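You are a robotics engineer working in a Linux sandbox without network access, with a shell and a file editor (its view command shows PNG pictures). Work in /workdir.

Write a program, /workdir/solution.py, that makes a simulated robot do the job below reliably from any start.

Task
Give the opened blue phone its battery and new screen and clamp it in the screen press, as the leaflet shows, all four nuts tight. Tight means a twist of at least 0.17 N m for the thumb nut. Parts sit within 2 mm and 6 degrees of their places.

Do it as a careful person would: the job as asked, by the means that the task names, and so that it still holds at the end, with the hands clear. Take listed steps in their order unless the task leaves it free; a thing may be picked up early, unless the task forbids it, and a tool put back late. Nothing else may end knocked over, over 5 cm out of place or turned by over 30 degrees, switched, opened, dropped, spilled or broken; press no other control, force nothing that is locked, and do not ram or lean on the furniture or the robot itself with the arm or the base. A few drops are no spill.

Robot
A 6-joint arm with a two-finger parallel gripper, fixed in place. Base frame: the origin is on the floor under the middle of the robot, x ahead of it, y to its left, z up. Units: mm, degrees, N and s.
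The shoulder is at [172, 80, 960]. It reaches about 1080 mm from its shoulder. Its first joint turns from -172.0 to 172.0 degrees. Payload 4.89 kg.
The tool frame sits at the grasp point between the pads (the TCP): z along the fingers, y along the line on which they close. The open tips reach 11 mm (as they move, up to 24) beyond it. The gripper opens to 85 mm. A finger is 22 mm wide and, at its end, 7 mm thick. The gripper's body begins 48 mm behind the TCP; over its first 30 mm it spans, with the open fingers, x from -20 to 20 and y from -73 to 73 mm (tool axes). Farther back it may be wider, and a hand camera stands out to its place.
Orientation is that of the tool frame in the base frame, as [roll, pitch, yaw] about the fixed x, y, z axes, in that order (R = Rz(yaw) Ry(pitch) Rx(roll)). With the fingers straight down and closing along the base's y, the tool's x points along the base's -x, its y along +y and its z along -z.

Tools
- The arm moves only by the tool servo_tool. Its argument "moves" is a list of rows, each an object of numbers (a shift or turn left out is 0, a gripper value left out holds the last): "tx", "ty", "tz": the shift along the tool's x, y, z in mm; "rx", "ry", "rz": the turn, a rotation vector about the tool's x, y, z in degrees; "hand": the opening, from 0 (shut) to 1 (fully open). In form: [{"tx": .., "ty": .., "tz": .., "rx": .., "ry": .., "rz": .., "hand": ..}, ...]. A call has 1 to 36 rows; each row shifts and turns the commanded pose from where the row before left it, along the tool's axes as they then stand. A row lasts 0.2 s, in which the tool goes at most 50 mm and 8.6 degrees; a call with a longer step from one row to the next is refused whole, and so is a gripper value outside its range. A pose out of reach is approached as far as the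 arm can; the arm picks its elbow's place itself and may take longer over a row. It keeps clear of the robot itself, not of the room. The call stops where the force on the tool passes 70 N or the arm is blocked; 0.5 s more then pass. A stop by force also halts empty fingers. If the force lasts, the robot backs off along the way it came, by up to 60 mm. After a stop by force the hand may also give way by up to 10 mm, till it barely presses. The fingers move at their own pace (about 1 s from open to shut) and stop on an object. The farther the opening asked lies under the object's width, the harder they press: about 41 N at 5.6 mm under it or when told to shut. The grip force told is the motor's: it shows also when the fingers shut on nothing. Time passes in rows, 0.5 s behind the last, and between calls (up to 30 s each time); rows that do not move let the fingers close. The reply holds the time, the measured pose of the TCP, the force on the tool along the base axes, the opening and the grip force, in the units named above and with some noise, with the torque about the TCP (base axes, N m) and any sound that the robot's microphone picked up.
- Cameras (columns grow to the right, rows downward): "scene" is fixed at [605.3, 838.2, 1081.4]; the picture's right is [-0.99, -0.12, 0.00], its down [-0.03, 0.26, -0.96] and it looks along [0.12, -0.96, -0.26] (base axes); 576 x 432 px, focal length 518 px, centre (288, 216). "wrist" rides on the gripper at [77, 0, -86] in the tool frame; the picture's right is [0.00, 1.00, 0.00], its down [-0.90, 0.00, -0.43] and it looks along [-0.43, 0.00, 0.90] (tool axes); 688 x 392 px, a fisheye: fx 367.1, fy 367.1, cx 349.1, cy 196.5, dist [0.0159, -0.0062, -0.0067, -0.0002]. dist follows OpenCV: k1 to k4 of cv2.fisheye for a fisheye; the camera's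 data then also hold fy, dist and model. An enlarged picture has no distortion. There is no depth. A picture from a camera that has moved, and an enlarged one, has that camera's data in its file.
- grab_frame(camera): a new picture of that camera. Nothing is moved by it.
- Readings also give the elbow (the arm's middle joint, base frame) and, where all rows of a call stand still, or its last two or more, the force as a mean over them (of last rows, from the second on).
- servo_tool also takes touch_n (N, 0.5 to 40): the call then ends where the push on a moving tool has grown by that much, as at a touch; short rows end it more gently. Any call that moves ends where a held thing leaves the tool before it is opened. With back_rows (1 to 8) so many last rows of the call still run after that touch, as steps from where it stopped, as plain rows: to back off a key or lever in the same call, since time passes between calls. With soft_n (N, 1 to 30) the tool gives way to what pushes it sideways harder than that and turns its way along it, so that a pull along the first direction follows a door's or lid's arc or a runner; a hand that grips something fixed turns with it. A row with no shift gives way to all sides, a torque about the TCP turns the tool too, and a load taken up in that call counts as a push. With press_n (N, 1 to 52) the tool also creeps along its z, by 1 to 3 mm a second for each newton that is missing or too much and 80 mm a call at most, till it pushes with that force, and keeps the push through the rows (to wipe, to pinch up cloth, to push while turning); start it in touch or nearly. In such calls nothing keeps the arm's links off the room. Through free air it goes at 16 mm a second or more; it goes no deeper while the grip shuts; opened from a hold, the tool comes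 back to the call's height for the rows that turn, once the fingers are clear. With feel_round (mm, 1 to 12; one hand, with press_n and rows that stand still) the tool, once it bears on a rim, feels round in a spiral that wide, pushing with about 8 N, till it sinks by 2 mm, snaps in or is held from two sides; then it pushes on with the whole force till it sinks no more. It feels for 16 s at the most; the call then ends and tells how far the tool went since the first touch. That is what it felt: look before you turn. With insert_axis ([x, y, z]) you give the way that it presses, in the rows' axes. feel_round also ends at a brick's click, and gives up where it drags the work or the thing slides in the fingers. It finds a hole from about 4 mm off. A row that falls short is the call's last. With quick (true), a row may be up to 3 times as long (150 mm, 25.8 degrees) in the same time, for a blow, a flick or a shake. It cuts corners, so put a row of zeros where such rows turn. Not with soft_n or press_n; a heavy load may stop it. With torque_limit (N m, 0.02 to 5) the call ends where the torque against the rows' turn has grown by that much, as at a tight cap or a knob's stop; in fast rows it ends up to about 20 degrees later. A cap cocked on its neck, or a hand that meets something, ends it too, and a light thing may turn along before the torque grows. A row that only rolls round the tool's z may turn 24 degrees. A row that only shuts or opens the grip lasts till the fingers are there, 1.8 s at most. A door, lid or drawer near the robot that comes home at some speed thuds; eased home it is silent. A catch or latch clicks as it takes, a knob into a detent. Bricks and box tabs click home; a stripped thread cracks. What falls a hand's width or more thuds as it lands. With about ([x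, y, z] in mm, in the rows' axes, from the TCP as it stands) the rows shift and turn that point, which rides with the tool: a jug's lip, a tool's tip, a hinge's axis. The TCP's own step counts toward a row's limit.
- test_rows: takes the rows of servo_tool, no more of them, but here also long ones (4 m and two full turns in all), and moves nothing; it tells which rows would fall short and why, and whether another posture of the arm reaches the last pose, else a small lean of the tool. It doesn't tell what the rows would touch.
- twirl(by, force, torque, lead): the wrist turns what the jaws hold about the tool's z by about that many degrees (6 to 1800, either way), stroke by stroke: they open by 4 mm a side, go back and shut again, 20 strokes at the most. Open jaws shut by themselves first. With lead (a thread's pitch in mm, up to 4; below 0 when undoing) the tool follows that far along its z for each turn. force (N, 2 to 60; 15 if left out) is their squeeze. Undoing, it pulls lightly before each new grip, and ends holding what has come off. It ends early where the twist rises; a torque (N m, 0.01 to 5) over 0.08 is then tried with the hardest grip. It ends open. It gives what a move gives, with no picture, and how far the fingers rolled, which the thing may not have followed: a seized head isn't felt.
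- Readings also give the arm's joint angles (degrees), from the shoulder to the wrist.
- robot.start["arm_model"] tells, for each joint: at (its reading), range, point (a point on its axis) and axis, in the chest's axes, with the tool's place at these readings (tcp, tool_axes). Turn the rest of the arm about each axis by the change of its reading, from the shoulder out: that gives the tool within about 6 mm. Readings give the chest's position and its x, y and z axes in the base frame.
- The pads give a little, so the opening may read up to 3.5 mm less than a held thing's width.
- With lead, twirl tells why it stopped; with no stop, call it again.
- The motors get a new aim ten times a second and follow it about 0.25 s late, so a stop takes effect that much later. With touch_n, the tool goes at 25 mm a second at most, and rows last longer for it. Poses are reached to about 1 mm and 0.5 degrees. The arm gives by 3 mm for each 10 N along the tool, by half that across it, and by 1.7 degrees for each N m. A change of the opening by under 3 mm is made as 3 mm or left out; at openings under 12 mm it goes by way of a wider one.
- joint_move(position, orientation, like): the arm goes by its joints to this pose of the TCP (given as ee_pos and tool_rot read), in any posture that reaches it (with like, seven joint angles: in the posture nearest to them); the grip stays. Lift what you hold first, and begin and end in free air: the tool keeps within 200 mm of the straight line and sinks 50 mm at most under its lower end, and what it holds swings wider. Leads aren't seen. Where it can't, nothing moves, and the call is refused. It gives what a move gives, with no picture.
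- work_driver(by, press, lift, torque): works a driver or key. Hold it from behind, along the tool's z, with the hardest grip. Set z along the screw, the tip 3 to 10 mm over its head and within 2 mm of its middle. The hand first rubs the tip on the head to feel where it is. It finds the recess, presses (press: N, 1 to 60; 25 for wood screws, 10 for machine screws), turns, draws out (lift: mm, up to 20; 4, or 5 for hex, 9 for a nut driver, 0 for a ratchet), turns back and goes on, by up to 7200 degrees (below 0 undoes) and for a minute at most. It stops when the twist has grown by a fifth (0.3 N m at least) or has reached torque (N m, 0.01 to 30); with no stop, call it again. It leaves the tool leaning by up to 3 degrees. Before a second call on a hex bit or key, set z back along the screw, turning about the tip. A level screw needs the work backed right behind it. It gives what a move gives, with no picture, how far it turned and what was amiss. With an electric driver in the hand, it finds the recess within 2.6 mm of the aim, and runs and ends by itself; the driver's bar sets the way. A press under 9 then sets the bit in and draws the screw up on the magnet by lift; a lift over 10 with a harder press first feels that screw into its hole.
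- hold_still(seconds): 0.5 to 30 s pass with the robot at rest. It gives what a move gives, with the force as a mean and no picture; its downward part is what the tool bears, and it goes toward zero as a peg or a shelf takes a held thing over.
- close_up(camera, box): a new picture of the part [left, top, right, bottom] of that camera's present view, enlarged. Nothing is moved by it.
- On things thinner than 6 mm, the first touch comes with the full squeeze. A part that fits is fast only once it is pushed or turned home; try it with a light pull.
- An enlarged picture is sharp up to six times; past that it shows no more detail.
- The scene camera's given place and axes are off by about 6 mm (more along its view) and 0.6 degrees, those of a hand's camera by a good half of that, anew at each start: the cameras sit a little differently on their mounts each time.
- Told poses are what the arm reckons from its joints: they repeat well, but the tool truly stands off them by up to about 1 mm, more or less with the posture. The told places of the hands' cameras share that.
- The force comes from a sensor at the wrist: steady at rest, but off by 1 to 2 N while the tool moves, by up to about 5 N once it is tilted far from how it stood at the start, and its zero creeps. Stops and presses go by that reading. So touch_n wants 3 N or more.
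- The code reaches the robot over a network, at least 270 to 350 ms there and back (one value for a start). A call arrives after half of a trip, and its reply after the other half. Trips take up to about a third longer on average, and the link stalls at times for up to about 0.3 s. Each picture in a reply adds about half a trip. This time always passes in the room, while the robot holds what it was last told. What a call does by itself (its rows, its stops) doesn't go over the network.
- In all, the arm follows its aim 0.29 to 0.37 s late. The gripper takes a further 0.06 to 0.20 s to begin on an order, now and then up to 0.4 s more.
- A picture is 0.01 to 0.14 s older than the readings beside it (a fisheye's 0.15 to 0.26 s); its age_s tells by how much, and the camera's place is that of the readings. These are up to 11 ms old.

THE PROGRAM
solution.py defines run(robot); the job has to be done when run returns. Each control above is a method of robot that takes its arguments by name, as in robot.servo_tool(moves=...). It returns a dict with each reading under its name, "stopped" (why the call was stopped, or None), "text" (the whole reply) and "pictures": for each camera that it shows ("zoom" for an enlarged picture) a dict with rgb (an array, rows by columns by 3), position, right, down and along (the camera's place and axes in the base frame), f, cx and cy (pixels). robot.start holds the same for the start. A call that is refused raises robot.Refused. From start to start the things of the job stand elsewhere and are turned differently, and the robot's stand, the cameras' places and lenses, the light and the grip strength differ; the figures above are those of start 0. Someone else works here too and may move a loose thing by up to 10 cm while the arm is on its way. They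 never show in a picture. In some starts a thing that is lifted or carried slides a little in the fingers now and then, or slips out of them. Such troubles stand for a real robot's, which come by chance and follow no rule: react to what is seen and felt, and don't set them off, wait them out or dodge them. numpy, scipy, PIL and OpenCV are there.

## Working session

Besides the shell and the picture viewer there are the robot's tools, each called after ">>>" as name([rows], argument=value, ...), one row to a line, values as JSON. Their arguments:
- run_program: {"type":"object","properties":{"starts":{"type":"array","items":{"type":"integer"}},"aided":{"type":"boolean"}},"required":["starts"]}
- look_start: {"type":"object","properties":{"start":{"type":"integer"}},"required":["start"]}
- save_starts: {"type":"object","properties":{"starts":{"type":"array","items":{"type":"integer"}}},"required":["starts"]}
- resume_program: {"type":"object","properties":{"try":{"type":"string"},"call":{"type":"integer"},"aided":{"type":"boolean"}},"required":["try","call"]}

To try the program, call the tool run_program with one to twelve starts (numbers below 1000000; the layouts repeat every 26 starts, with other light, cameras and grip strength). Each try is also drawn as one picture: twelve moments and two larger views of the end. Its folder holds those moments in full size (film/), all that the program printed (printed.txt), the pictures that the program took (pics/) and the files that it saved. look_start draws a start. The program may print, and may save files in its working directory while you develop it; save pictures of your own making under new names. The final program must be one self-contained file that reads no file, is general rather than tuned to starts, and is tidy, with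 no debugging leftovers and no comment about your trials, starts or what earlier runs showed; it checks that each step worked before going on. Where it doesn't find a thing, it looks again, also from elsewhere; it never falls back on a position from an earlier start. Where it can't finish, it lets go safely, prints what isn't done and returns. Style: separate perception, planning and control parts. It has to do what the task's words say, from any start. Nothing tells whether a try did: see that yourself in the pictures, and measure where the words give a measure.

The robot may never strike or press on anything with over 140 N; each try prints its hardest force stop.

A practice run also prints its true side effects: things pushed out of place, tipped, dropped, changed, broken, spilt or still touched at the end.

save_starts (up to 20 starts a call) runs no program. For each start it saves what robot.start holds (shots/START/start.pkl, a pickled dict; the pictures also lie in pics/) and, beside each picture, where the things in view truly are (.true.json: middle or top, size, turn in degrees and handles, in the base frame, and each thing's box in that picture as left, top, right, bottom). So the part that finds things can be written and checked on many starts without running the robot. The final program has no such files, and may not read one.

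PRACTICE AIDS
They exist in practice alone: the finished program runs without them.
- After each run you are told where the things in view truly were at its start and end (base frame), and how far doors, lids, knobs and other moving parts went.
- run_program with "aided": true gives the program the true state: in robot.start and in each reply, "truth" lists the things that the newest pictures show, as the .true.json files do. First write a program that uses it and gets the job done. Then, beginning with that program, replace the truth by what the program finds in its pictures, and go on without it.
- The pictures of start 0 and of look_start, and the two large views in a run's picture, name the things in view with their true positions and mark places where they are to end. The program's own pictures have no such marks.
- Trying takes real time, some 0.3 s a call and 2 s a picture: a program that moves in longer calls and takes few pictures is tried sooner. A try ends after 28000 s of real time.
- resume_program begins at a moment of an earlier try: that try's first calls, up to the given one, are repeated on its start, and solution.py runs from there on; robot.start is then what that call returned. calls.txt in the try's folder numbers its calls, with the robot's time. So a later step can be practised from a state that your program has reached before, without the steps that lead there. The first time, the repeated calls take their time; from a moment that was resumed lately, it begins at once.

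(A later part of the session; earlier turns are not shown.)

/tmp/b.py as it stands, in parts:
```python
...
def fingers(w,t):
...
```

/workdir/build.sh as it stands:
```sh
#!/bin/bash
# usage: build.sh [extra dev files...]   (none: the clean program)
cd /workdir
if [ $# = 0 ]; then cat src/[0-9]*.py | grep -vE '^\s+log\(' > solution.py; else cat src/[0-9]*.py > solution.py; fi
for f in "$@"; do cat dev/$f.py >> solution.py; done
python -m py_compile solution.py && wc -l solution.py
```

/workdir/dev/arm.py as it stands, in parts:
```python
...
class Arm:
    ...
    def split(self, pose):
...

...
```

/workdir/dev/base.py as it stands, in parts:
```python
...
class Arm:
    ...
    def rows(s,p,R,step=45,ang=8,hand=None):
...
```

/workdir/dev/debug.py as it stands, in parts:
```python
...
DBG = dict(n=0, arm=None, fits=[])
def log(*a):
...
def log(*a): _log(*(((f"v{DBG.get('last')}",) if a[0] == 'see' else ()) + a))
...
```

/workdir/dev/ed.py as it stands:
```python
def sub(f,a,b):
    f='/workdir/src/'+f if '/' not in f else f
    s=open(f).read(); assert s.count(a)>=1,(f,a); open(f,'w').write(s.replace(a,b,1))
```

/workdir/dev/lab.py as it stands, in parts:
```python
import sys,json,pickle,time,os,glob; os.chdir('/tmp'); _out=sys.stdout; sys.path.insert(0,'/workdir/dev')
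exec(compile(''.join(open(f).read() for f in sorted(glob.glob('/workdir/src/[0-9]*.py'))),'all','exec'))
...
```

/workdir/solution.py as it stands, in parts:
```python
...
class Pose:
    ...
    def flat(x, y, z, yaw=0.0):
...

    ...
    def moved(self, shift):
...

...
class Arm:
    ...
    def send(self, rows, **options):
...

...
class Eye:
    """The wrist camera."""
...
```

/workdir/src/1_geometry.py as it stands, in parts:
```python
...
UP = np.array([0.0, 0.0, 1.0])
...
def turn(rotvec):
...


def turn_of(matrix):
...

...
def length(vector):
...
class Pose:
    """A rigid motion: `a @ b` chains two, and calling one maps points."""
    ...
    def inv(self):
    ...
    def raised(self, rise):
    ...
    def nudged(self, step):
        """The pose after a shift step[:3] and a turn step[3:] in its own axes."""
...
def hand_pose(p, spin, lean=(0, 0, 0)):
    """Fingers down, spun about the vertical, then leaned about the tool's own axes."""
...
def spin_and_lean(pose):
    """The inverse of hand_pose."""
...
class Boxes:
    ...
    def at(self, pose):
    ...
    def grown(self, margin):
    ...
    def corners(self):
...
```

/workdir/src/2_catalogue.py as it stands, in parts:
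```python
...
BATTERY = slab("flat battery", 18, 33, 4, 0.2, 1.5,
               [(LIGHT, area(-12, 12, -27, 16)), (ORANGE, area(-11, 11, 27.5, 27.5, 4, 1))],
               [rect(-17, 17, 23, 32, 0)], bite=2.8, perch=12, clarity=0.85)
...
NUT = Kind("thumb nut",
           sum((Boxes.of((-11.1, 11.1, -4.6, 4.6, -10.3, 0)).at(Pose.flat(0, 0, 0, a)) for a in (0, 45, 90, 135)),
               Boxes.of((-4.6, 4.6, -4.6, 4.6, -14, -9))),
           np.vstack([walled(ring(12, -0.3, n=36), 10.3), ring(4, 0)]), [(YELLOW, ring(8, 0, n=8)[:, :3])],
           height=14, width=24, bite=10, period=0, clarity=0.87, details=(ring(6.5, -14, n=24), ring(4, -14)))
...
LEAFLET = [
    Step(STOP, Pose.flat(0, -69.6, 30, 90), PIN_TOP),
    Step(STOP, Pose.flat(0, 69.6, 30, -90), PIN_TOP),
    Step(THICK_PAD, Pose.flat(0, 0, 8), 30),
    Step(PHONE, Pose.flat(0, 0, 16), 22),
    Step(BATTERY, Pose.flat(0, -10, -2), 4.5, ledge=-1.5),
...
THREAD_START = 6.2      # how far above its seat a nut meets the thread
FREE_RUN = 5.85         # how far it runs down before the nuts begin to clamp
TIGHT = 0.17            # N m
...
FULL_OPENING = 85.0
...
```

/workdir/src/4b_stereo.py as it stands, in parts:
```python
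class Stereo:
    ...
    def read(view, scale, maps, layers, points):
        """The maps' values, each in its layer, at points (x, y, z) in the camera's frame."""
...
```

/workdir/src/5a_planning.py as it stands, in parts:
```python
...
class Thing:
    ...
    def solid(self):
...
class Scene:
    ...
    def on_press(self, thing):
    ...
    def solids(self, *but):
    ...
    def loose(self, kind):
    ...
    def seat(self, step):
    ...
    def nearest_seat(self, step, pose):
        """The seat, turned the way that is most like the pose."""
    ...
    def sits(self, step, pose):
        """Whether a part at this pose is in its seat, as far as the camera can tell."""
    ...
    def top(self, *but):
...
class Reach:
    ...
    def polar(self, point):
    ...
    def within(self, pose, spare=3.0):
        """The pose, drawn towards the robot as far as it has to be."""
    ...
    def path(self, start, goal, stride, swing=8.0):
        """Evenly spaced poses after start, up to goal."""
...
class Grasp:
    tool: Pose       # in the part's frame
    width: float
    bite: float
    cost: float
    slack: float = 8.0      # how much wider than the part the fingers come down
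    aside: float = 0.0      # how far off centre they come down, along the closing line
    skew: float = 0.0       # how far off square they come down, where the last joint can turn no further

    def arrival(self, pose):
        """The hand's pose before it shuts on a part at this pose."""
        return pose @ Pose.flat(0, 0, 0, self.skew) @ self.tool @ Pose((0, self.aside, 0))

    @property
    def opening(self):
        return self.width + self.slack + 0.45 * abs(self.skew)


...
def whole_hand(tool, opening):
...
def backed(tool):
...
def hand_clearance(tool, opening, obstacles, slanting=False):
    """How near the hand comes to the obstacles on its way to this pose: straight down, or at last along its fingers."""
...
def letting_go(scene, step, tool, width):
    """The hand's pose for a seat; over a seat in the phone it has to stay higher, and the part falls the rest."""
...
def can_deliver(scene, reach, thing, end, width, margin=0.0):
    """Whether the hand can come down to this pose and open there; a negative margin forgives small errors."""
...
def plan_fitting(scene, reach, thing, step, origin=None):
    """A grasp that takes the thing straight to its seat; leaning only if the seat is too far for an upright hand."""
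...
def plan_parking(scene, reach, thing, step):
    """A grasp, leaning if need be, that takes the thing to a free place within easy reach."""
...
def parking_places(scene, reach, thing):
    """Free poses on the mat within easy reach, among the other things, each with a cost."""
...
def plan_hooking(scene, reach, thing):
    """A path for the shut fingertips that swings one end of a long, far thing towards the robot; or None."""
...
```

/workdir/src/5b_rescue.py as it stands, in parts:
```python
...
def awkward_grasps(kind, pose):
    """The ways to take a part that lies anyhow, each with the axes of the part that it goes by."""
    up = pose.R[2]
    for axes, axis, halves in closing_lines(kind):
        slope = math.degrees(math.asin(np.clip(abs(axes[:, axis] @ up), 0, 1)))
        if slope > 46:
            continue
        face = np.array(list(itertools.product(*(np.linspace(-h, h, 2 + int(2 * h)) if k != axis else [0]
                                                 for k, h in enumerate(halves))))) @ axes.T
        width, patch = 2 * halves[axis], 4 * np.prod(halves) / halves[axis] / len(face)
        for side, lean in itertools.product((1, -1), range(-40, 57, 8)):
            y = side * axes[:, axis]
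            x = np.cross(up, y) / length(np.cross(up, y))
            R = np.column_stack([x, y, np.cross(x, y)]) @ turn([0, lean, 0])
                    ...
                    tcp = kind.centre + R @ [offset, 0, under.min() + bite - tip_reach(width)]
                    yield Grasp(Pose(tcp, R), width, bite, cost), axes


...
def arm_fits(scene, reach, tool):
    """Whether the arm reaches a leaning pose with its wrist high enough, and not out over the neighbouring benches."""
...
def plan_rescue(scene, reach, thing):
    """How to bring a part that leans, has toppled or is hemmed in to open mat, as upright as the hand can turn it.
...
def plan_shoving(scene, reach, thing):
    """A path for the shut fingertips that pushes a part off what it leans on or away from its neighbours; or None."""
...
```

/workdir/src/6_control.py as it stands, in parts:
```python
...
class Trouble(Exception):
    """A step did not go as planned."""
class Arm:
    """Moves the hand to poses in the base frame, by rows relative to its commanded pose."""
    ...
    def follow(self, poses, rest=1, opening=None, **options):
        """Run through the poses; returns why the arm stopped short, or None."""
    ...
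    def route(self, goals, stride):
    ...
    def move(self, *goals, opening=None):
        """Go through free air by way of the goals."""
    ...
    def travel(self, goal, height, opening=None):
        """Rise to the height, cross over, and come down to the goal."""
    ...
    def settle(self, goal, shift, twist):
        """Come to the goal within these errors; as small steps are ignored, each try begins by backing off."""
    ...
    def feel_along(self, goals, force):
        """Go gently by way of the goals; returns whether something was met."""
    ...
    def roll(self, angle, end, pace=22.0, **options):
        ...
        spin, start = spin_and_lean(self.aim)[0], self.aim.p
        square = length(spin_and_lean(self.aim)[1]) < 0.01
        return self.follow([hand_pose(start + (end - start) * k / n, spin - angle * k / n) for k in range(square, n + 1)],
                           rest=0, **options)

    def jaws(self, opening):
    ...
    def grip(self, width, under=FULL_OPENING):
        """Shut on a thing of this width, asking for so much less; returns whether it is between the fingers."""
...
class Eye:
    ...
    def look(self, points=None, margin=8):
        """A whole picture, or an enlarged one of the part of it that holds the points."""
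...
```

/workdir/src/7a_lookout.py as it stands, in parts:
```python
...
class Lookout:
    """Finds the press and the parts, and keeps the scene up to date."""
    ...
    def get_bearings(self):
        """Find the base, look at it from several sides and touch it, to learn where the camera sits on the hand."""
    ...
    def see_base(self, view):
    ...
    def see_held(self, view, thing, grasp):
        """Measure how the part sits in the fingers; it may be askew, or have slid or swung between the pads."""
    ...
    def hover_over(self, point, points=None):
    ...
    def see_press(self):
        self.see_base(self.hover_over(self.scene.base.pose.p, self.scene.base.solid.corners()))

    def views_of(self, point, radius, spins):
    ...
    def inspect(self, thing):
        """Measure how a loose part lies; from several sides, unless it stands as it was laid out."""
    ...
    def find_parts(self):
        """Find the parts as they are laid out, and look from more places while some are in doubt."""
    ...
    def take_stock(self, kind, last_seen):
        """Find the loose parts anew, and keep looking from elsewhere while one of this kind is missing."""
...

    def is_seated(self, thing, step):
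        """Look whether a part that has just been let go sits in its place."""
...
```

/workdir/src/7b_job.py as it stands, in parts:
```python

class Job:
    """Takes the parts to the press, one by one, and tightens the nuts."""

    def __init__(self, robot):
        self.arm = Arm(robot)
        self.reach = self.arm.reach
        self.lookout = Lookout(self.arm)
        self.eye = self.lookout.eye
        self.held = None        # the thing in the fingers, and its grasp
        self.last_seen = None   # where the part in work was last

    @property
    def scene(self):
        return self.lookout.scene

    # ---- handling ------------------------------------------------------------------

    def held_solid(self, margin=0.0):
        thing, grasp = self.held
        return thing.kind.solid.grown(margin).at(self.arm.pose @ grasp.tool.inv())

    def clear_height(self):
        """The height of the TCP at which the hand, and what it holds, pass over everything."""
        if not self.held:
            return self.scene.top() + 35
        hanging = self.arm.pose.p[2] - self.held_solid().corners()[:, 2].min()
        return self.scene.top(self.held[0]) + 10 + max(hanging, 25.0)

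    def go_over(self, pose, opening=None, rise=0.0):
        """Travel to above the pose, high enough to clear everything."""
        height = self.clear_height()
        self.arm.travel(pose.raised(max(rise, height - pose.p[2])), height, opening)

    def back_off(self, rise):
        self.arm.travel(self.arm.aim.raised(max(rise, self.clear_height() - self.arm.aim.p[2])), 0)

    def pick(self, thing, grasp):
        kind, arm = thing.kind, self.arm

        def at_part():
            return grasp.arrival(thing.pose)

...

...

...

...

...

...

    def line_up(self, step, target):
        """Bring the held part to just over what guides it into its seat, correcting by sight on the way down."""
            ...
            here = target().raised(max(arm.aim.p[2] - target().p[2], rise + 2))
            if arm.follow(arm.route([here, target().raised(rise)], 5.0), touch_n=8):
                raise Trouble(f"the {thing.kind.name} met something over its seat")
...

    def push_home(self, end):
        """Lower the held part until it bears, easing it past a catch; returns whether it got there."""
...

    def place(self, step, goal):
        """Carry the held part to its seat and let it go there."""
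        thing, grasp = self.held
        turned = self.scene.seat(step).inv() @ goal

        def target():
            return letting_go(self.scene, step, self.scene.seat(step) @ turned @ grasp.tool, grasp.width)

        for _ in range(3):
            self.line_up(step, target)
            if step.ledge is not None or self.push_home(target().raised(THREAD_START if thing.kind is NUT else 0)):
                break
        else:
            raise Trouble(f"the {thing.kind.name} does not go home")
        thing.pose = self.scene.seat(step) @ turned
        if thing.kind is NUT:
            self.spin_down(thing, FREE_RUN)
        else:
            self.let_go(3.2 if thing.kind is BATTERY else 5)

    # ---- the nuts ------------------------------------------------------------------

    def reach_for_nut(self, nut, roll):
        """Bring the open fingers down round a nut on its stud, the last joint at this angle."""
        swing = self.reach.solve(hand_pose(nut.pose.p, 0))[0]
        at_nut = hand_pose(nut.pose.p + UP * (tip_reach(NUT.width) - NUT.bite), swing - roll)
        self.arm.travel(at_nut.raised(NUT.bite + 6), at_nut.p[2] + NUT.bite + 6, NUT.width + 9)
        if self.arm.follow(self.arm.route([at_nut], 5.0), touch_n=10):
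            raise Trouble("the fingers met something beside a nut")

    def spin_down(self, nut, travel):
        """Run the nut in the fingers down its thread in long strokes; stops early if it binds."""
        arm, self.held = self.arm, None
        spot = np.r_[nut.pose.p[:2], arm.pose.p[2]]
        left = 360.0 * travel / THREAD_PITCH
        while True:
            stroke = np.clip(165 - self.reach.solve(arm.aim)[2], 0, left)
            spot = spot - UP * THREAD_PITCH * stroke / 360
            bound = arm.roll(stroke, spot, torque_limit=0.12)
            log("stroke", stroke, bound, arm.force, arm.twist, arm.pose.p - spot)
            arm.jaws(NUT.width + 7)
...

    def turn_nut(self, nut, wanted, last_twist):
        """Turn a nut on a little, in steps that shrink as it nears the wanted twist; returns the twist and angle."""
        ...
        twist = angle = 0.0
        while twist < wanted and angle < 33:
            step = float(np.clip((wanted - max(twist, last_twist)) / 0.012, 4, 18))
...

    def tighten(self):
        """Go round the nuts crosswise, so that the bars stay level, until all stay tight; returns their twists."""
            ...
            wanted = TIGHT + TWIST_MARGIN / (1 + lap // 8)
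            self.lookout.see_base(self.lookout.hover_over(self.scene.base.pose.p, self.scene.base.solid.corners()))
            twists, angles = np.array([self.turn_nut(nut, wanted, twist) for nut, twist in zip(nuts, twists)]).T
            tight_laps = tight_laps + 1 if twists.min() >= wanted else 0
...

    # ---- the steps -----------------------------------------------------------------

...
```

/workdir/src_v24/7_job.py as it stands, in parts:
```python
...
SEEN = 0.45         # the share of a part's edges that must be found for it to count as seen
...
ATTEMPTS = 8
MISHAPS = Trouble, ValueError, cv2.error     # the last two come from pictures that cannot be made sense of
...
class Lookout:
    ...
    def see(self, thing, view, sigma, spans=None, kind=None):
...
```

```bash
cd /workdir && python - <<'EOF'
import sys; sys.path.insert(0,'/workdir/dev')
from ed import sub
sub('6_control.py','''        square = length(spin_and_lean(self.aim)[1]) < 0.01
        return self.follow([hand_pose(start + (end - start) * k / n, spin - angle * k / n) for k in range(square, n + 1)],''','''        return self.follow([hand_pose(start + (end - start) * k / n, spin - angle * k / n) for k in range(n + 1)],''')
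s=open('src/7b_job.py').read()
def between(a,b): return s[s.index(a):s.index(b)]
line_up=between('    def line_up(','    def place(')
nuts=between('    # ---- the nuts','    # ---- the steps')
new='''

class Hands:
    """Takes, carries and sets down the parts, and turns the nuts."""

    def __init__(self, arm, lookout):
        self.arm, self.reach, self.lookout, self.eye = arm, arm.reach, lookout, lookout.eye
        self.held = None        # the thing in the fingers, and its grasp

    @property
    def scene(self):
        return self.lookout.scene

    def held_solid(self, margin=0.0):
        thing, grasp = self.held
        return thing.kind.solid.grown(margin).at(self.arm.pose @ grasp.tool.inv())

    def clear_height(self, goal):
        """The height of the TCP at which the hand, and what it holds, pass over everything on the way to the goal."""
        hanging = max(25.0, *(pose.p[2] - whole_hand(pose, FULL_OPENING).bottom for pose in (self.arm.aim, goal)))
        if not self.held:
            return self.scene.top() + 10 + hanging
        offsets = self.held_solid().corners() - self.arm.pose.p
        lowest = np.linalg.norm(offsets, axis=1).max() if self.held[1].awkward else -offsets[:, 2].min()
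        return self.scene.top(self.held[0]) + 10 + max(hanging, lowest)

    def go_over(self, pose, opening=None, rise=0.0):
        """Travel to above the pose, high enough to clear everything."""
        height = self.clear_height(pose)
        self.arm.travel(pose.raised(max(rise, height - pose.p[2])), height, opening)

    def back_off(self, rise=0.0):
        aim = self.arm.aim
        self.arm.travel(aim.raised(max(rise, self.clear_height(aim) - aim.p[2])), 0)

    def step_back(self):
        self.back_off(45)
        self.arm.jaws(FULL_OPENING)

    def come_down(self, pose, force=8):
        """Go to a pose in what should be free air; returns whether something was met."""
        return self.arm.follow(self.arm.route([pose], 5.0), touch_n=force) is not None

    def shut_on(self, thing, grasp):
        kind = thing.kind
        if self.arm.grip(grasp.width, 5.6 if kind.thin else 8 if kind.soft else FULL_OPENING):
            self.held, thing.steady = (thing, grasp), False
        log("gripped", self.arm.opening, self.arm.squeeze, self.arm.force)
        return self.held is not None

    def let_go(self, slack):
        self.arm.jaws(self.held[1].width + slack)
        self.held = None

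    # ---- parts that lie level ------------------------------------------------------

    def pick(self, thing, grasp):
        kind, arm = thing.kind, self.arm

        def at_part():
            return grasp.arrival(thing.pose)

        self.go_over(at_part(), grasp.opening, grasp.bite + 12)
        if self.come_down(at_part().raised(grasp.bite + 10)):
            raise Trouble(f"the hand met something over the {kind.name}")
        view = self.eye.look(thing.solid.grown(4).corners())
        pose, quality = self.lookout.see(thing, view, (2, 2, 0.3, 0, 0, 1.5), (2.5, 2.5, 0, 0, 0, 1.5))
        if quality < SEEN:
            raise Trouble(f"the {kind.name} is no longer under the hand")
        thing.pose = pose
        # A thin part that has left its perch is only taken well if the fingertips feel what it lies on.
        sounding = kind.thin and abs(pose.p[2] - self.scene.mat - kind.perch - kind.height) > 3
        if arm.feel_along([at_part().raised(grasp.bite + 2.5), at_part().raised(-5 * sounding)], 6):
            rise = arm.pose.p[2] - at_part().p[2]
            log("met", rise)
            if rise > min(3.0, grasp.bite - 1):
                raise Trouble(f"the fingers met something beside the {kind.name}")
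            thing.pose = pose.raised(rise + min(1.2, kind.height - grasp.bite))
        arm.settle(at_part(), (1, 1, 0.3 if grasp.bite < 4 else 0.7), 1)
        off = at_part().inv() @ arm.pose
        if not self.shut_on(thing, grasp):
            raise Trouble(f"the {kind.name} is not between the fingers")
        grasp.tool = grasp.tool @ Pose(off.p * [1, 0, 1], turn(turn_of(off.R) * [0, 1, 0]))

    def setting_down(self, goal):
        """The hand's pose that puts the held part at the goal; upright if it has swung too far in the fingers."""
        thing, grasp = self.held
        end = goal @ grasp.tool
        if can_deliver(self.scene, self.reach, thing, end, grasp.width, -1.0):
            return end
        return self.reach.within(hand_pose(end.p, spin_and_lean(end)[0]))

    def set_down(self, end, rest):
        """Lower the held part until it bears and let it go; returns whether it bore where it should."""
        thing, _ = self.held
        if not self.come_down(end.raised(8), 6):
            self.arm.feel_along([end.raised(-12)], 6)
        log("set down", end.inv() @ self.arm.pose, self.arm.force)
        in_place = self.arm.pose.p[2] < end.p[2] + 4
        if not in_place:
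            self.scene.taken += thing.kind.solid.at(rest)
        thing.pose = rest
        self.let_go(8)
        return in_place

    def park(self, goal):
        """Set the held part down on the mat."""
        thing, grasp = self.held
        self.go_over(self.setting_down(goal))
        with suppress(Trouble):
            self.lookout.see_held(self.eye.look(self.held_solid(8).corners()), thing, grasp)
        thing.steady = self.set_down(self.setting_down(goal), goal)

    def put_away(self):
        """Set the held part down at the nearest free place."""
        thing, grasp = self.held
        grasp.awkward = True
        thing.pose = self.arm.pose @ grasp.tool.inv()
        spin, lean = spin_and_lean(self.arm.aim)
        for goal, _ in parking_places(self.scene, self.reach, thing):
            end = Pose(goal.p + self.arm.pose.p - thing.pose.p, hand_pose(UP, spin + goal.yaw - thing.pose.yaw, lean).R)
            if arm_fits(self.scene, self.reach, end) and hand_clearance(end, grasp.width + 8, self.scene.solids(thing)) > 3:
                self.go_over(end)
                self.set_down(end, goal)
                return self.back_off()
        raise Trouble(f"there is no room to set the {thing.kind.name} down")

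''' + line_up.replace('''            if arm.follow(arm.route([here, target().raised(rise)], 5.0), touch_n=8):''','''            if arm.follow(arm.route([here, target().raised(rise)], 5.0), touch_n=8):''') + '''    def place(self, step, goal):
        """Carry the held part to its seat and let it go there; returns whether it went home."""
        thing, grasp = self.held
        turned = self.scene.seat(step).inv() @ goal

        def target():
            return letting_go(self.scene, step, self.scene.seat(step) @ turned @ grasp.tool, grasp.width)

        for _ in range(3):
            self.line_up(step, target)
            if step.ledge is not None or self.push_home(target().raised(THREAD_START if thing.kind is NUT else 0)):
                break
        else:
            self.put_away()
            return False
        thing.pose = self.scene.seat(step) @ turned
        if thing.kind is NUT:
            self.spin_down(thing, FREE_RUN)
        else:
            self.let_go(3.2 if thing.kind is BATTERY else 5)
        self.step_back()
        return True

    # ---- parts that lie awkwardly --------------------------------------------------

    def draw_out(self, opening):
        """Open the fingers and draw them back along their length."""
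        self.arm.jaws(opening)
        self.arm.move(self.reach.within(backed(self.arm.aim)))

    def rescue(self, thing, grasp, end, rest):
        """Take a part however it lies, and let it down on the open mat."""
        arm, at_part = self.arm, grasp.arrival(thing.pose)
        self.scene.tried.append(at_part)
        self.go_over(backed(at_part), grasp.opening, 15)
        if self.come_down(backed(at_part)):
            raise Trouble(f"the hand met something over the {thing.kind.name}")
        if arm.feel_along([at_part.nudged((0, 0, -grasp.bite - 3, 0, 0, 0)), at_part], 5):
            log("met", at_part.inv() @ arm.pose, arm.force)
            arm.follow([arm.aim.nudged((0, 0, -1.2, 0, 0, 0))])
        else:
            arm.follow([at_part])
        if not self.shut_on(thing, grasp):
            self.draw_out(grasp.opening)
            raise Trouble(f"the {thing.kind.name} is not between the fingers")
        if self.come_down(arm.aim.raised(20), 15):
            self.let_go(grasp.slack)
            self.draw_out(grasp.opening)
            raise Trouble(f"the {thing.kind.name} is caught")
        self.go_over(end)
        self.set_down(end, rest)
        self.draw_out(grasp.width + 8)

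    def shove(self, thing, path, outcome):
        """Push a part along with the shut fingertips."""
        self.scene.tried.append(path[0])
        self.go_over(path[0], 0, 15)
        if self.come_down(path[0].raised(12)) or self.arm.feel_along(path[:1], 6) and self.arm.pose.p[2] > path[0].p[2] + 2:
            raise Trouble(f"the fingers met something behind the {thing.kind.name}")
        self.arm.feel_along(path[1:], 12)
        thing.pose, thing.steady = outcome, False
        self.back_off()

''' + nuts + '''
class Job:
    """Works through the leaflet, and recovers from mishaps."""

    def __init__(self, robot):
        self.arm = Arm(robot)
        self.reach = self.arm.reach
        self.lookout = Lookout(self.arm)
        self.hands = Hands(self.arm, self.lookout)
        self.done = []              # the parts that are in, in the leaflet's order
        self.failures = Counter()   # for each means, how often it has failed on the part in work
        self.misfits = 0            # how often the part in work has reached its seat without going in
        self.last_seen = None       # where the part in work was last

    @property
    def scene(self):
        return self.lookout.scene

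    def tick_off(self, thing):
        thing.fitted = True
        self.done.append(thing)
        self.failures, self.misfits, self.scene.tried = Counter(), 0, []

    # ---- the means to get a part in; each returns whether it had a plan ------------

    def fit_in(self, thing, step):
        if way := self.misfits < 2 and plan_fitting(self.scene, self.reach, thing, step):
            log("plan fit", step.kind.name, spin_and_lean(way[0].tool), way[0].tool.p, way[0].slack, way[0].aside)
            self.hands.pick(thing, way[0])
            self.failures.clear()
            if self.hands.place(step, way[1]) and self.lookout.is_seated(thing, step):
                self.tick_off(thing)
            else:
                self.misfits += 1
        return way

    def bring_near(self, thing, step):
        if way := plan_parking(self.scene, self.reach, thing, step):
            log("plan park", step.kind.name, spin_and_lean(way[0].tool), way[0].tool.p, way[0].slack, way[0].aside, way[1])
            self.hands.pick(thing, way[0])
            self.hands.park(way[1])
            self.failures.clear()
        return way

    def hook(self, thing, step):
        if way := plan_hooking(self.scene, self.reach, thing):
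            log("plan hook", way[0][0], spin_and_lean(way[0][0]), way[1])
            self.hands.shove(thing, *way)
            self.lookout.take_stock(step.kind, thing.middle)
        return way

    def rescue(self, thing, step):
        if way := plan_rescue(self.scene, self.reach, thing):
            log("plan rescue", step.kind.name, "w", way[0].width, "bite", way[0].bite, "slack", way[0].slack, spin_and_lean(way[0].arrival(thing.pose)), spin_and_lean(way[1]), way[2], round(way[2].tilt))
            self.hands.rescue(thing, *way)
            self.failures.clear()
        return way

    def shove(self, thing, step):
        if way := plan_shoving(self.scene, self.reach, thing):
            log("plan shove", step.kind.name, way[0])
            self.hands.shove(thing, *way)
            self.lookout.take_stock(step.kind, thing.middle)
        return way

    # ---- the steps -----------------------------------------------------------------

    def finish_in_place(self, thing, step):
        """Deal with a part that lies at its seat already; returns whether it is in."""
        if length((self.scene.seat(step).p - thing.pose.p)[:2]) > 4 or thing.pose.tilt > 12:
            return False
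        self.lookout.see_press()
        off = self.scene.seat(step).inv() @ thing.pose
        log("in place?", off)
        if thing.kind is NUT and length(off.p[:2]) < 2.5 and 2 < off.p[2] < THREAD_START + 2.5:
            thing.pose = self.scene.seat(step).raised(off.p[2])
            self.hands.screw_on(thing, off.p[2])
            if not self.lookout.is_seated(thing, step):
                raise Trouble("the nut does not run down its stud")
            return True
        return self.scene.sits(step, thing.pose)

    def try_step(self, step):
        """One move towards getting a part in: by the first means that has a plan and has not failed too often."""
        scene = self.scene
        if not scene.loose(step.kind):
            raise Trouble(f"no {step.kind.name} was found")
        thing = min(scene.loose(step.kind), key=lambda t: (t.score <= LIKELY, t.steady, not scene.on_press(t),
                                                           self.reach.polar(t.pose.p)[0]))
        if self.misfits >= 2 and not scene.on_press(thing):
            self.misfits = 0
            if self.done:       # the part beneath may be out of place
                self.done.pop().fitted = False
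            return
        self.last_seen = thing.middle
        self.lookout.inspect(thing)
        self.last_seen = thing.middle
        if self.finish_in_place(thing, step):
            return self.tick_off(thing)
        choice = [self.fit_in, self.bring_near, self.hook] * thing.pose.level + [self.rescue, self.shove]
        for means in sorted(choice, key=lambda means: self.failures[means] // 2):
            self.failures[means] += 1
            if means(thing, step):
                return
        raise Trouble(f"there is no way to take the {step.kind.name}")

    def free_hand(self):
        """After a mishap: raise the hand and set down what it still holds."""
        hands, arm = self.hands, self.arm
        if hands.held and not arm.holding:
            self.scene.things.remove(hands.held[0])
            self.last_seen, hands.held = arm.pose.p, None
        if not hands.held:
            arm.jaws(arm.opening + 5)
        hands.back_off()
        if hands.held:
            hands.put_away()

    def work(self):
        """Put the parts in and tighten the nuts; returns the least of their twists."""
        attempts, mishap = Counter(), None
        while attempts[len(self.done)] < ATTEMPTS:
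            step = LEAFLET[min(len(self.done), len(LEAFLET) - 1)]
            attempts[len(self.done)] += 1 if self.scene.loose(step.kind) or not mishap else 7
            try:
                if mishap:
                    self.free_hand()
                    self.lookout.take_stock(step.kind, self.last_seen)
                    mishap = None
                if len(self.done) == len(LEAFLET):
                    return min(self.hands.tighten())
                self.try_step(step)
            except MISHAPS as trouble:
                log("TROUBLE", repr(trouble))
                mishap = trouble
        raise mishap or Trouble("no attempt worked")

    def get_ready(self):
        for attempts_left in (2, 1, 0):
            try:
                self.lookout.get_bearings()
                self.last_seen = self.scene.base.pose.p
                return self.lookout.find_parts()
            except MISHAPS:
                log("TROUBLE", repr(sys.exc_info()[1]))
                if not attempts_left:
                    raise

    def withdraw(self):
        """End with empty fingers, clear of the work."""
        for _ in range(3):
            with suppress(*MISHAPS):
                if self.scene:
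                    self.free_hand()
                self.arm.travel(self.arm.aim.raised(100), 0)
                return

    def run(self):
        try:
            self.get_ready()
            if self.work() < TIGHT:
                raise Trouble("the fingers slip on a nut before it is tight")
            print("The phone is clamped in the press.")
        except MISHAPS as trouble:
            to_do = [f"putting in the {step.kind.name}" for step in LEAFLET[len(self.done):]] + ["tightening the nuts"]
            print(f"Stopped because {trouble}. Not done: {', '.join(to_do)}.")
        finally:
            self.withdraw()


def run(robot):
    Job(robot).run()
'''
open('src/7b_job.py','w').write(new)
sub('7b_job.py','''        if self.arm.follow(self.arm.route([at_nut], 5.0), touch_n=10):
            raise Trouble("the fingers met something beside a nut")
''','''        if self.come_down(at_nut, 10):
            raise Trouble("the fingers met something beside a nut")
''')
sub('7b_job.py','''    def turn_nut(self, nut, wanted, last_twist):''','''    def screw_on(self, nut, height):
        """Run down a nut that sits on its stud, this high above its seat."""
        self.reach_for_nut(nut, -160)
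        if self.arm.grip(NUT.width):
            self.push_home(self.arm.aim.raised(min(0.0, THREAD_START - height)))
            self.spin_down(nut, min(height - 0.6, FREE_RUN))
        self.step_back()

    def turn_nut(self, nut, wanted, last_twist, lag):''')
sub('7b_job.py','''        while twist < wanted and angle < 33:''','''        while twist < wanted and angle < 33 + 500 * max(0.0, lag + last_twist - max(twist, last_twist)):''')
sub('7b_job.py','''            self.lookout.see_base(self.lookout.hover_over(self.scene.base.pose.p, self.scene.base.solid.corners()))
            twists, angles = np.array([self.turn_nut(nut, wanted, twist) for nut, twist in zip(nuts, twists)]).T''','''            self.lookout.see_press()
            twists, angles = np.array([self.turn_nut(nut, wanted, twist, np.median(twists) - twist)
                                       for nut, twist in zip(nuts, twists)]).T''')
sub('5a_planning.py','''    skew: float = 0.0       # how far off square they come down, where the last joint can turn no further
''','''    skew: float = 0.0       # how far off square they come down, where the last joint can turn no further
    awkward: bool = False   # the part may swing in the fingers
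''')
sub('5b_rescue.py','''Grasp(Pose(tcp, R), width, bite, cost), axes''','''Grasp(Pose(tcp, R), width, bite, cost, awkward=True), axes''')
EOF
sed -n '/def turn_nut/,/^class Job/p' src/7b_job.py; grep -E "turned" runs/024_start32/log.txt | head -40 | cut -c1-60
```

```text
    def turn_nut(self, nut, wanted, last_twist, lag):
        """Turn a nut on a little, in steps that shrink as it nears the wanted twist; returns the twist and angle."""
        arm = self.arm
        self.reach_for_nut(nut, -60)
        unloaded = arm.twist
        if not arm.grip(NUT.width):
            raise Trouble("the nut is no longer on its stud")
        twist = angle = 0.0
        while twist < wanted and angle < 33 + 500 * max(0.0, lag + last_twist - max(twist, last_twist)):
            step = float(np.clip((wanted - max(twist, last_twist)) / 0.012, 4, 18))
            arm.roll(step, arm.aim.p)
            twist, angle = max(twist, arm.twist - unloaded), angle + step
            log("  turn", step, arm.twist - unloaded, arm.force)
        log("turned", angle, twist, arm.squeeze)
        arm.jaws(NUT.width + 9)
        return twist, angle

    def tighten(self):
        """Go round the nuts crosswise, so that the bars stay level, until all stay tight; returns their twists."""
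        nuts = [thing for thing in self.scene.fitted if thing.kind is NUT]
        twists, tight_laps = np.zeros(len(nuts)), 0
        for lap in range(20):
            # Fingers that slip on the knurl show less than the nut holds, so the margin shrinks in the end.
            wanted = TIGHT + TWIST_MARGIN / (1 + lap // 8)
            self.lookout.see_press()
            twists, angles = np.array([self.turn_nut(nut, wanted, twist, np.median(twists) - twist)
                                       for nut, twist in zip(nuts, twists)]).T
            tight_laps = tight_laps + 1 if twists.min() >= wanted else 0
            if tight_laps >= (2 if angles.max() < 9 else 3):
                break
        return list(twists)


class Job:
[1308s] turned 34.67 0.03 33.2
[1320s] turned 36.0 0.01 32.5
[1331s] turned 35.5 0.04 32.5
[1345s] turned 34.67 0.03 32.8
[1363s] turned 41.67 0.11 32.6
[1374s] turned 33.83 0.13 33.0
[1388s] turned 45.83 0.09 32.6
[1401s] turned 36.67 0.19 32.6
[1419s] turned 33.33 0.24 32.5
[1430s] turned 16.67 0.23 33.2
[1446s] turned 33.67 0.24 32.9
[1462s] turned 20.0 0.31 33.2
[1477s] turned 4.0 0.26 32.6
[1495s] turned 28.0 0.32 33.2
[1505s] turned 4.0 0.27 33.2
[1520s] turned 16.0 0.23 33.1
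[1540s] turned 20.0 0.24 32.9
[1556s] turned 24.0 0.29 33.0
[1576s] turned 36.0 0.18 32.8
[1594s] turned 28.0 0.27 32.5
[1611s] turned 8.0 0.28 32.6
[1630s] turned 32.0 0.26 33.1
[1640s] turned 4.17 0.24 33.3
[1657s] turned 24.0 0.34 32.9
[1674s] turned 8.0 0.33 32.9
[1691s] turned 24.0 0.25 33.0
[1701s] turned 4.0 0.24 33.1
[1711s] turned 4.0 0.26 33.2
[1728s] turned 8.0 0.33 32.6
[1745s] turned 28.0 0.3 32.7
[1755s] turned 4.0 0.31 32.8
[1771s] turned 24.0 0.25 32.4
```

```bash
cd /workdir && python - <<'EOF'
import sys; sys.path.insert(0,'/workdir/dev')
from ed import sub
sub('7b_job.py','''    def turn_nut(self, nut, wanted, last_twist, lag):
        """Turn a nut on a little, in steps that shrink as it nears the wanted twist; returns the twist and angle."""''','''    def turn_nut(self, nut, wanted, last_twist, typical):
        """Turn a nut on a little, or more if it lags the typical twist, in shrinking steps; returns twist and angle."""''')
sub('7b_job.py','''500 * max(0.0, lag + last_twist - max(twist, last_twist)):''','''500 * max(0.0, typical - max(twist, last_twist)):''')
sub('7b_job.py','''np.median(twists) - twist)''','''min(wanted, np.median(twists)))''')
EOF
cat > dev/inject.py <<'EOF'

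import random
INJ = dict(rnd=None, n=0, p=0.5, most=9)
_follow = Arm.follow
def _inj_follow(self, poses, rest=1, opening=None, **options):
    if INJ['rnd'] is None:
        INJ['rnd'] = random.Random(int(sum(self.robot.start['pictures']['wrist']['rgb'].ravel()[::97].astype(int))) + SALT)
    rnd = INJ['rnd']; caller = sys._getframe(1).f_code.co_name
    p = INJ['p'] * (0.25 if DBG['job'].hands.held and DBG['job'].hands.held[1].awkward else 1) * (0.4 if INJ.get('last') == len(DBG['job'].done) else 1)
    if self.holding and caller == 'move' and len(poses) > 5 and INJ['n'] < INJ['most'] and rnd.random() < p:
        i = rnd.randrange(2, min(len(poses), 34)); poses = (poses + poses[-1:] * 2)[:i + 2]; rows = []
        for pose in poses:
            s, self.aim = self.aim.inv() @ pose, pose
            rows.append(dict(zip(("tx", "ty", "tz", "rx", "ry", "rz"), map(float, [*s.p, *turn_of(s.R)]))))
        rows[max(0, len(rows) - 4)]['hand'] = min(1, (self.holding + 6) / 85)
        INJ['n'] += 1; INJ['last'] = len(DBG['job'].done); self.send(rows); self.holding = None; self.aim = self.pose
        log('INJECT', INJ['n'], DBG['job'].hands.held[0].kind.name, i, self.pose.p)
        raise Trouble("the part slipped out of the fingers")
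    return _follow(self, poses, rest, opening, **options)
Arm.follow = _inj_follow
if QUICK: Hands.tighten = lambda self: [1]
EOF
cat >> dev/debug.py <<'EOF'
_jinit = Job.__init__
def _job_init(self, robot): _jinit(self, robot); DBG['job'] = self
Job.__init__ = _job_init
_eview = Eye.view
def _eye_view(self, picture):
    return _eview(self, picture)
class _Spy:
    def __init__(self, robot): self._r = robot
    def __getattr__(self, name):
        a = getattr(self._r, name)
        if name not in ('close_up', 'grab_frame'): return a
        def call(**k):
            r = a(**k); DBG['truth'] = r.get('truth'); return r
        return call
_init2 = Arm.__init__
def _arm_init2(self, robot): _init2(self, _Spy(robot))
Arm.__init__ = _arm_init2
_locate = Lookout.locate
def _lk_locate(self, kind, point, radius, thing=None):
    n0 = DBG['n']; r = _locate(self, kind, point, radius, thing); sc = self.scene
    T = [t for t in DBG.get('truth') or [] if t['name'] == kind.name]
    best = r[0][2](kind.centre)
    t = min(T, key=lambda t: length(np.array(t['centre']) - best), default=None)
    log(f"  views {n0 + 1}-{DBG['n']} best {r[0][0]:.2f} at", best, round(r[0][2].tilt), 'truth', t and (t['centre'], t['tilt'], f"err {length((np.array(t['centre']) - best)[:2]):.0f}"))
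    pickle.dump(dict(views=(n0 + 1, DBG['n']), kind=kind.name, point=point, radius=radius, mat=sc.mat, truth=DBG.get('truth'), guess=thing and (thing.pose.p, thing.pose.R),
                     found=[(s, p.p, p.R) for s, _, p in r], scene=dump_scene(sc, thing)), open(f'loc{n0 + 1:03d}.pkl', 'wb'))
    return r
Lookout.locate = _lk_locate
def dump_scene(sc, thing=None):
    b = lambda B: (B.centres, B.axes, B.halves)
    return dict(things=[(t.kind.name, t.pose.p, t.pose.R, t.fitted, t.score, t.steady, t is thing) for t in sc.things], outline=sc.outline, board=b(sc.board), taken=b(sc.taken), tried=[(p.p, p.R) for p in sc.tried])
_plan_rescue = plan_rescue
def plan_rescue(scene, reach, thing):
    pickle.dump(dump_scene(scene, thing), open(f"plan{DBG['n']:03d}.pkl", 'wb')); t0 = time.process_time()
    r = _plan_rescue(scene, reach, thing); log('  planned', DBG['n'], r is not None, time.process_time() - t0); return r
EOF
echo 'SALT = 1; QUICK = True' > dev/opts.py
./build.sh debug opts inject && python -m pyflakes solution.py 2>/dev/null | head; sed -n '/def line_up/,/def place/p' src/7b_job.py | head -5
```

```text
2300 solution.py
    def line_up(self, step, target):
        """Bring the held part to just over what guides it into its seat, correcting by sight on the way down."""
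        thing, grasp = self.held
        arm = self.arm
        rises = [step.lead_in + 5, step.lead_in + 2] if step.ledge is None else [step.lead_in + 3, 3.5, 0]
```

```bash
cd /workdir && python - <<'EOF'
import sys,re; sys.path.insert(0,'/workdir/dev')
from ed import sub
s=open('src/7b_job.py').read().replace('come_down','ease_to'); open('src/7b_job.py','w').write(s)
sub('7b_job.py','''        """Go to a pose in what should be free air; returns whether something was met."""''','''        """Go warily to a pose in what should be free air; returns whether something was met."""''')
s=open('src/7b_job.py').read()
old=s[s.index('    def put_away(self):'):s.index('    def line_up(')]
sub('7b_job.py',old,'''    def put_away(self):
        """Set the held part down, as it hangs, at the nearest free place."""
        (thing, grasp), scene = self.held, self.scene
        thing.pose, grasp.awkward = self.arm.pose @ grasp.tool.inv(), True
        lowered = Pose(UP * (scene.mat - thing.solid.bottom))
        for goal, _ in parking_places(scene, self.reach, thing):
            shift = Pose.flat(*goal.p[:2], 0, goal.yaw - thing.pose.yaw) @ lowered.moved(-thing.pose.p * [1, 1, 0])
            end = shift @ self.arm.pose
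            if arm_fits(scene, self.reach, end) and hand_clearance(end, grasp.width + 8, scene.solids(thing)) > 3:
                break
        else:
            shift = lowered
        end = shift @ self.arm.pose
        self.go_over(end)
        self.set_down(end, shift @ thing.pose)
        self.back_off()

''')
sub('7b_job.py','''    def draw_out(self, opening):
        """Open the fingers and draw them back along their length."""
        self.arm.jaws(opening)
''','''    def draw_out(self):
        """Draw the open fingers back along their length."""
''')
sub('7b_job.py','''            self.draw_out(grasp.opening)
            raise Trouble(f"the {thing.kind.name} is not between''','''            arm.jaws(grasp.opening)
            self.draw_out()
            raise Trouble(f"the {thing.kind.name} is not between''')
sub('7b_job.py','self.draw_out(grasp.opening)','self.draw_out()')
sub('7b_job.py','self.draw_out(grasp.width + 8)','self.draw_out()')
sub('7b_job.py','''            if means(thing, step):
                return
''','''            if means(thing, step):
                return
            self.failures[means] -= 1
''')
sub('7b_job.py','''        self.lookout.see_press()
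        off = self.scene.seat(step).inv() @ thing.pose''','''        view = self.lookout.see_press()
        off = self.scene.seat(step).inv() @ thing.pose''')
sub('7b_job.py','''        return self.scene.sits(step, thing.pose)
''','''        return self.lookout.settle_seat(view, thing, step)
''')
sub('7a_lookout.py','''        self.see_base(self.hover_over(self.scene.base.pose.p, self.scene.base.solid.corners()))
''','''        view = self.hover_over(self.scene.base.pose.p, self.scene.base.solid.corners())
        self.see_base(view)
        return view
''')
s=open('src/7a_lookout.py').read()
s=s[:s.index('    def is_seated')]+'''    def settle_seat(self, view, thing, step):
        """Whether a part's measured pose is that of its seat; if so, measure it finely as lying flat there."""
        if not self.scene.sits(step, thing.pose):
            return False
        thing.pose = self.scene.nearest_seat(step, thing.pose)
        thing.pose, _ = self.see(thing, view, (1, 1, 0, 0, 0, 1))
        return True

    def is_seated(self, thing, step):
        """Look whether a part that has just been let go sits in its place."""
        view = self.eye.look(self.scene.base.solid.corners())
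        self.see_base(view)
        thing.pose = self.scene.nearest_seat(step, thing.pose)
        thing.pose, quality = self.see(thing, view, (1, 1, 1.5, 1, 1, 1))
        log("placed", thing.kind.name, self.scene.nearest_seat(step, thing.pose).inv() @ thing.pose, quality)
        return quality >= 0.75 * thing.kind.clarity and self.settle_seat(view, thing, step)
'''
open('src/7a_lookout.py','w').write(s)
EOF
./build.sh debug opts inject
cat > dev/names.py <<'EOF'
import symtable,builtins,sys,re
src=open('/workdir/solution.py').read(); top=symtable.symtable(src,'s','exec')
G={s.get_name() for s in top.get_symbols() if s.is_assigned() or s.is_imported() or s.is_namespace()}|set(dir(builtins))
def walk(t):
    for s in t.get_symbols():
        if s.is_global() and s.is_referenced() and s.get_name() not in G: print('undefined',s.get_name(),'in',t.get_name())
    for c in t.get_children(): walk(c)
walk(top)
defs=set(re.findall(r'def (\w+)',src))|set(re.findall(r'self\.(\w+)(?:, [\w., ]+)? = ',src))|set(re.findall(r', self\.(\w+)',src))|set(re.findall(r'^    (\w+)(?::| =|,)',src,re.M))
for a in sorted(set(re.findall(r'\b(?:self|arm|hands|lookout|scene|reach|eye|thing|kind|grasp|step)\.(\w+)',src))-defs): print('attr?',a)
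for n in sorted(set(re.findall(r'def (\w+)',src))|set(re.findall(r'^([A-Z_]+) =',src,re.M))):
    if len(re.findall(r'\b'+n+r'\b',src))<2 and not n.startswith('__'): print('unused',n)
for i,l in enumerate(src.split('\n')):
    if len(l)>120 and 'log(' not in l and i<src[:src.index('def run(robot)')].count('\n'): print('long',i+1,len(l))
EOF
python dev/names.py
```

```text
2311 solution.py
undefined self in top
undefined but in top
attr? STRIDE
attr? max
unused _eye_view
long 797 123
long 808 122
long 836 122
long 940 127
long 1284 121
long 1300 123
long 1962 122
```

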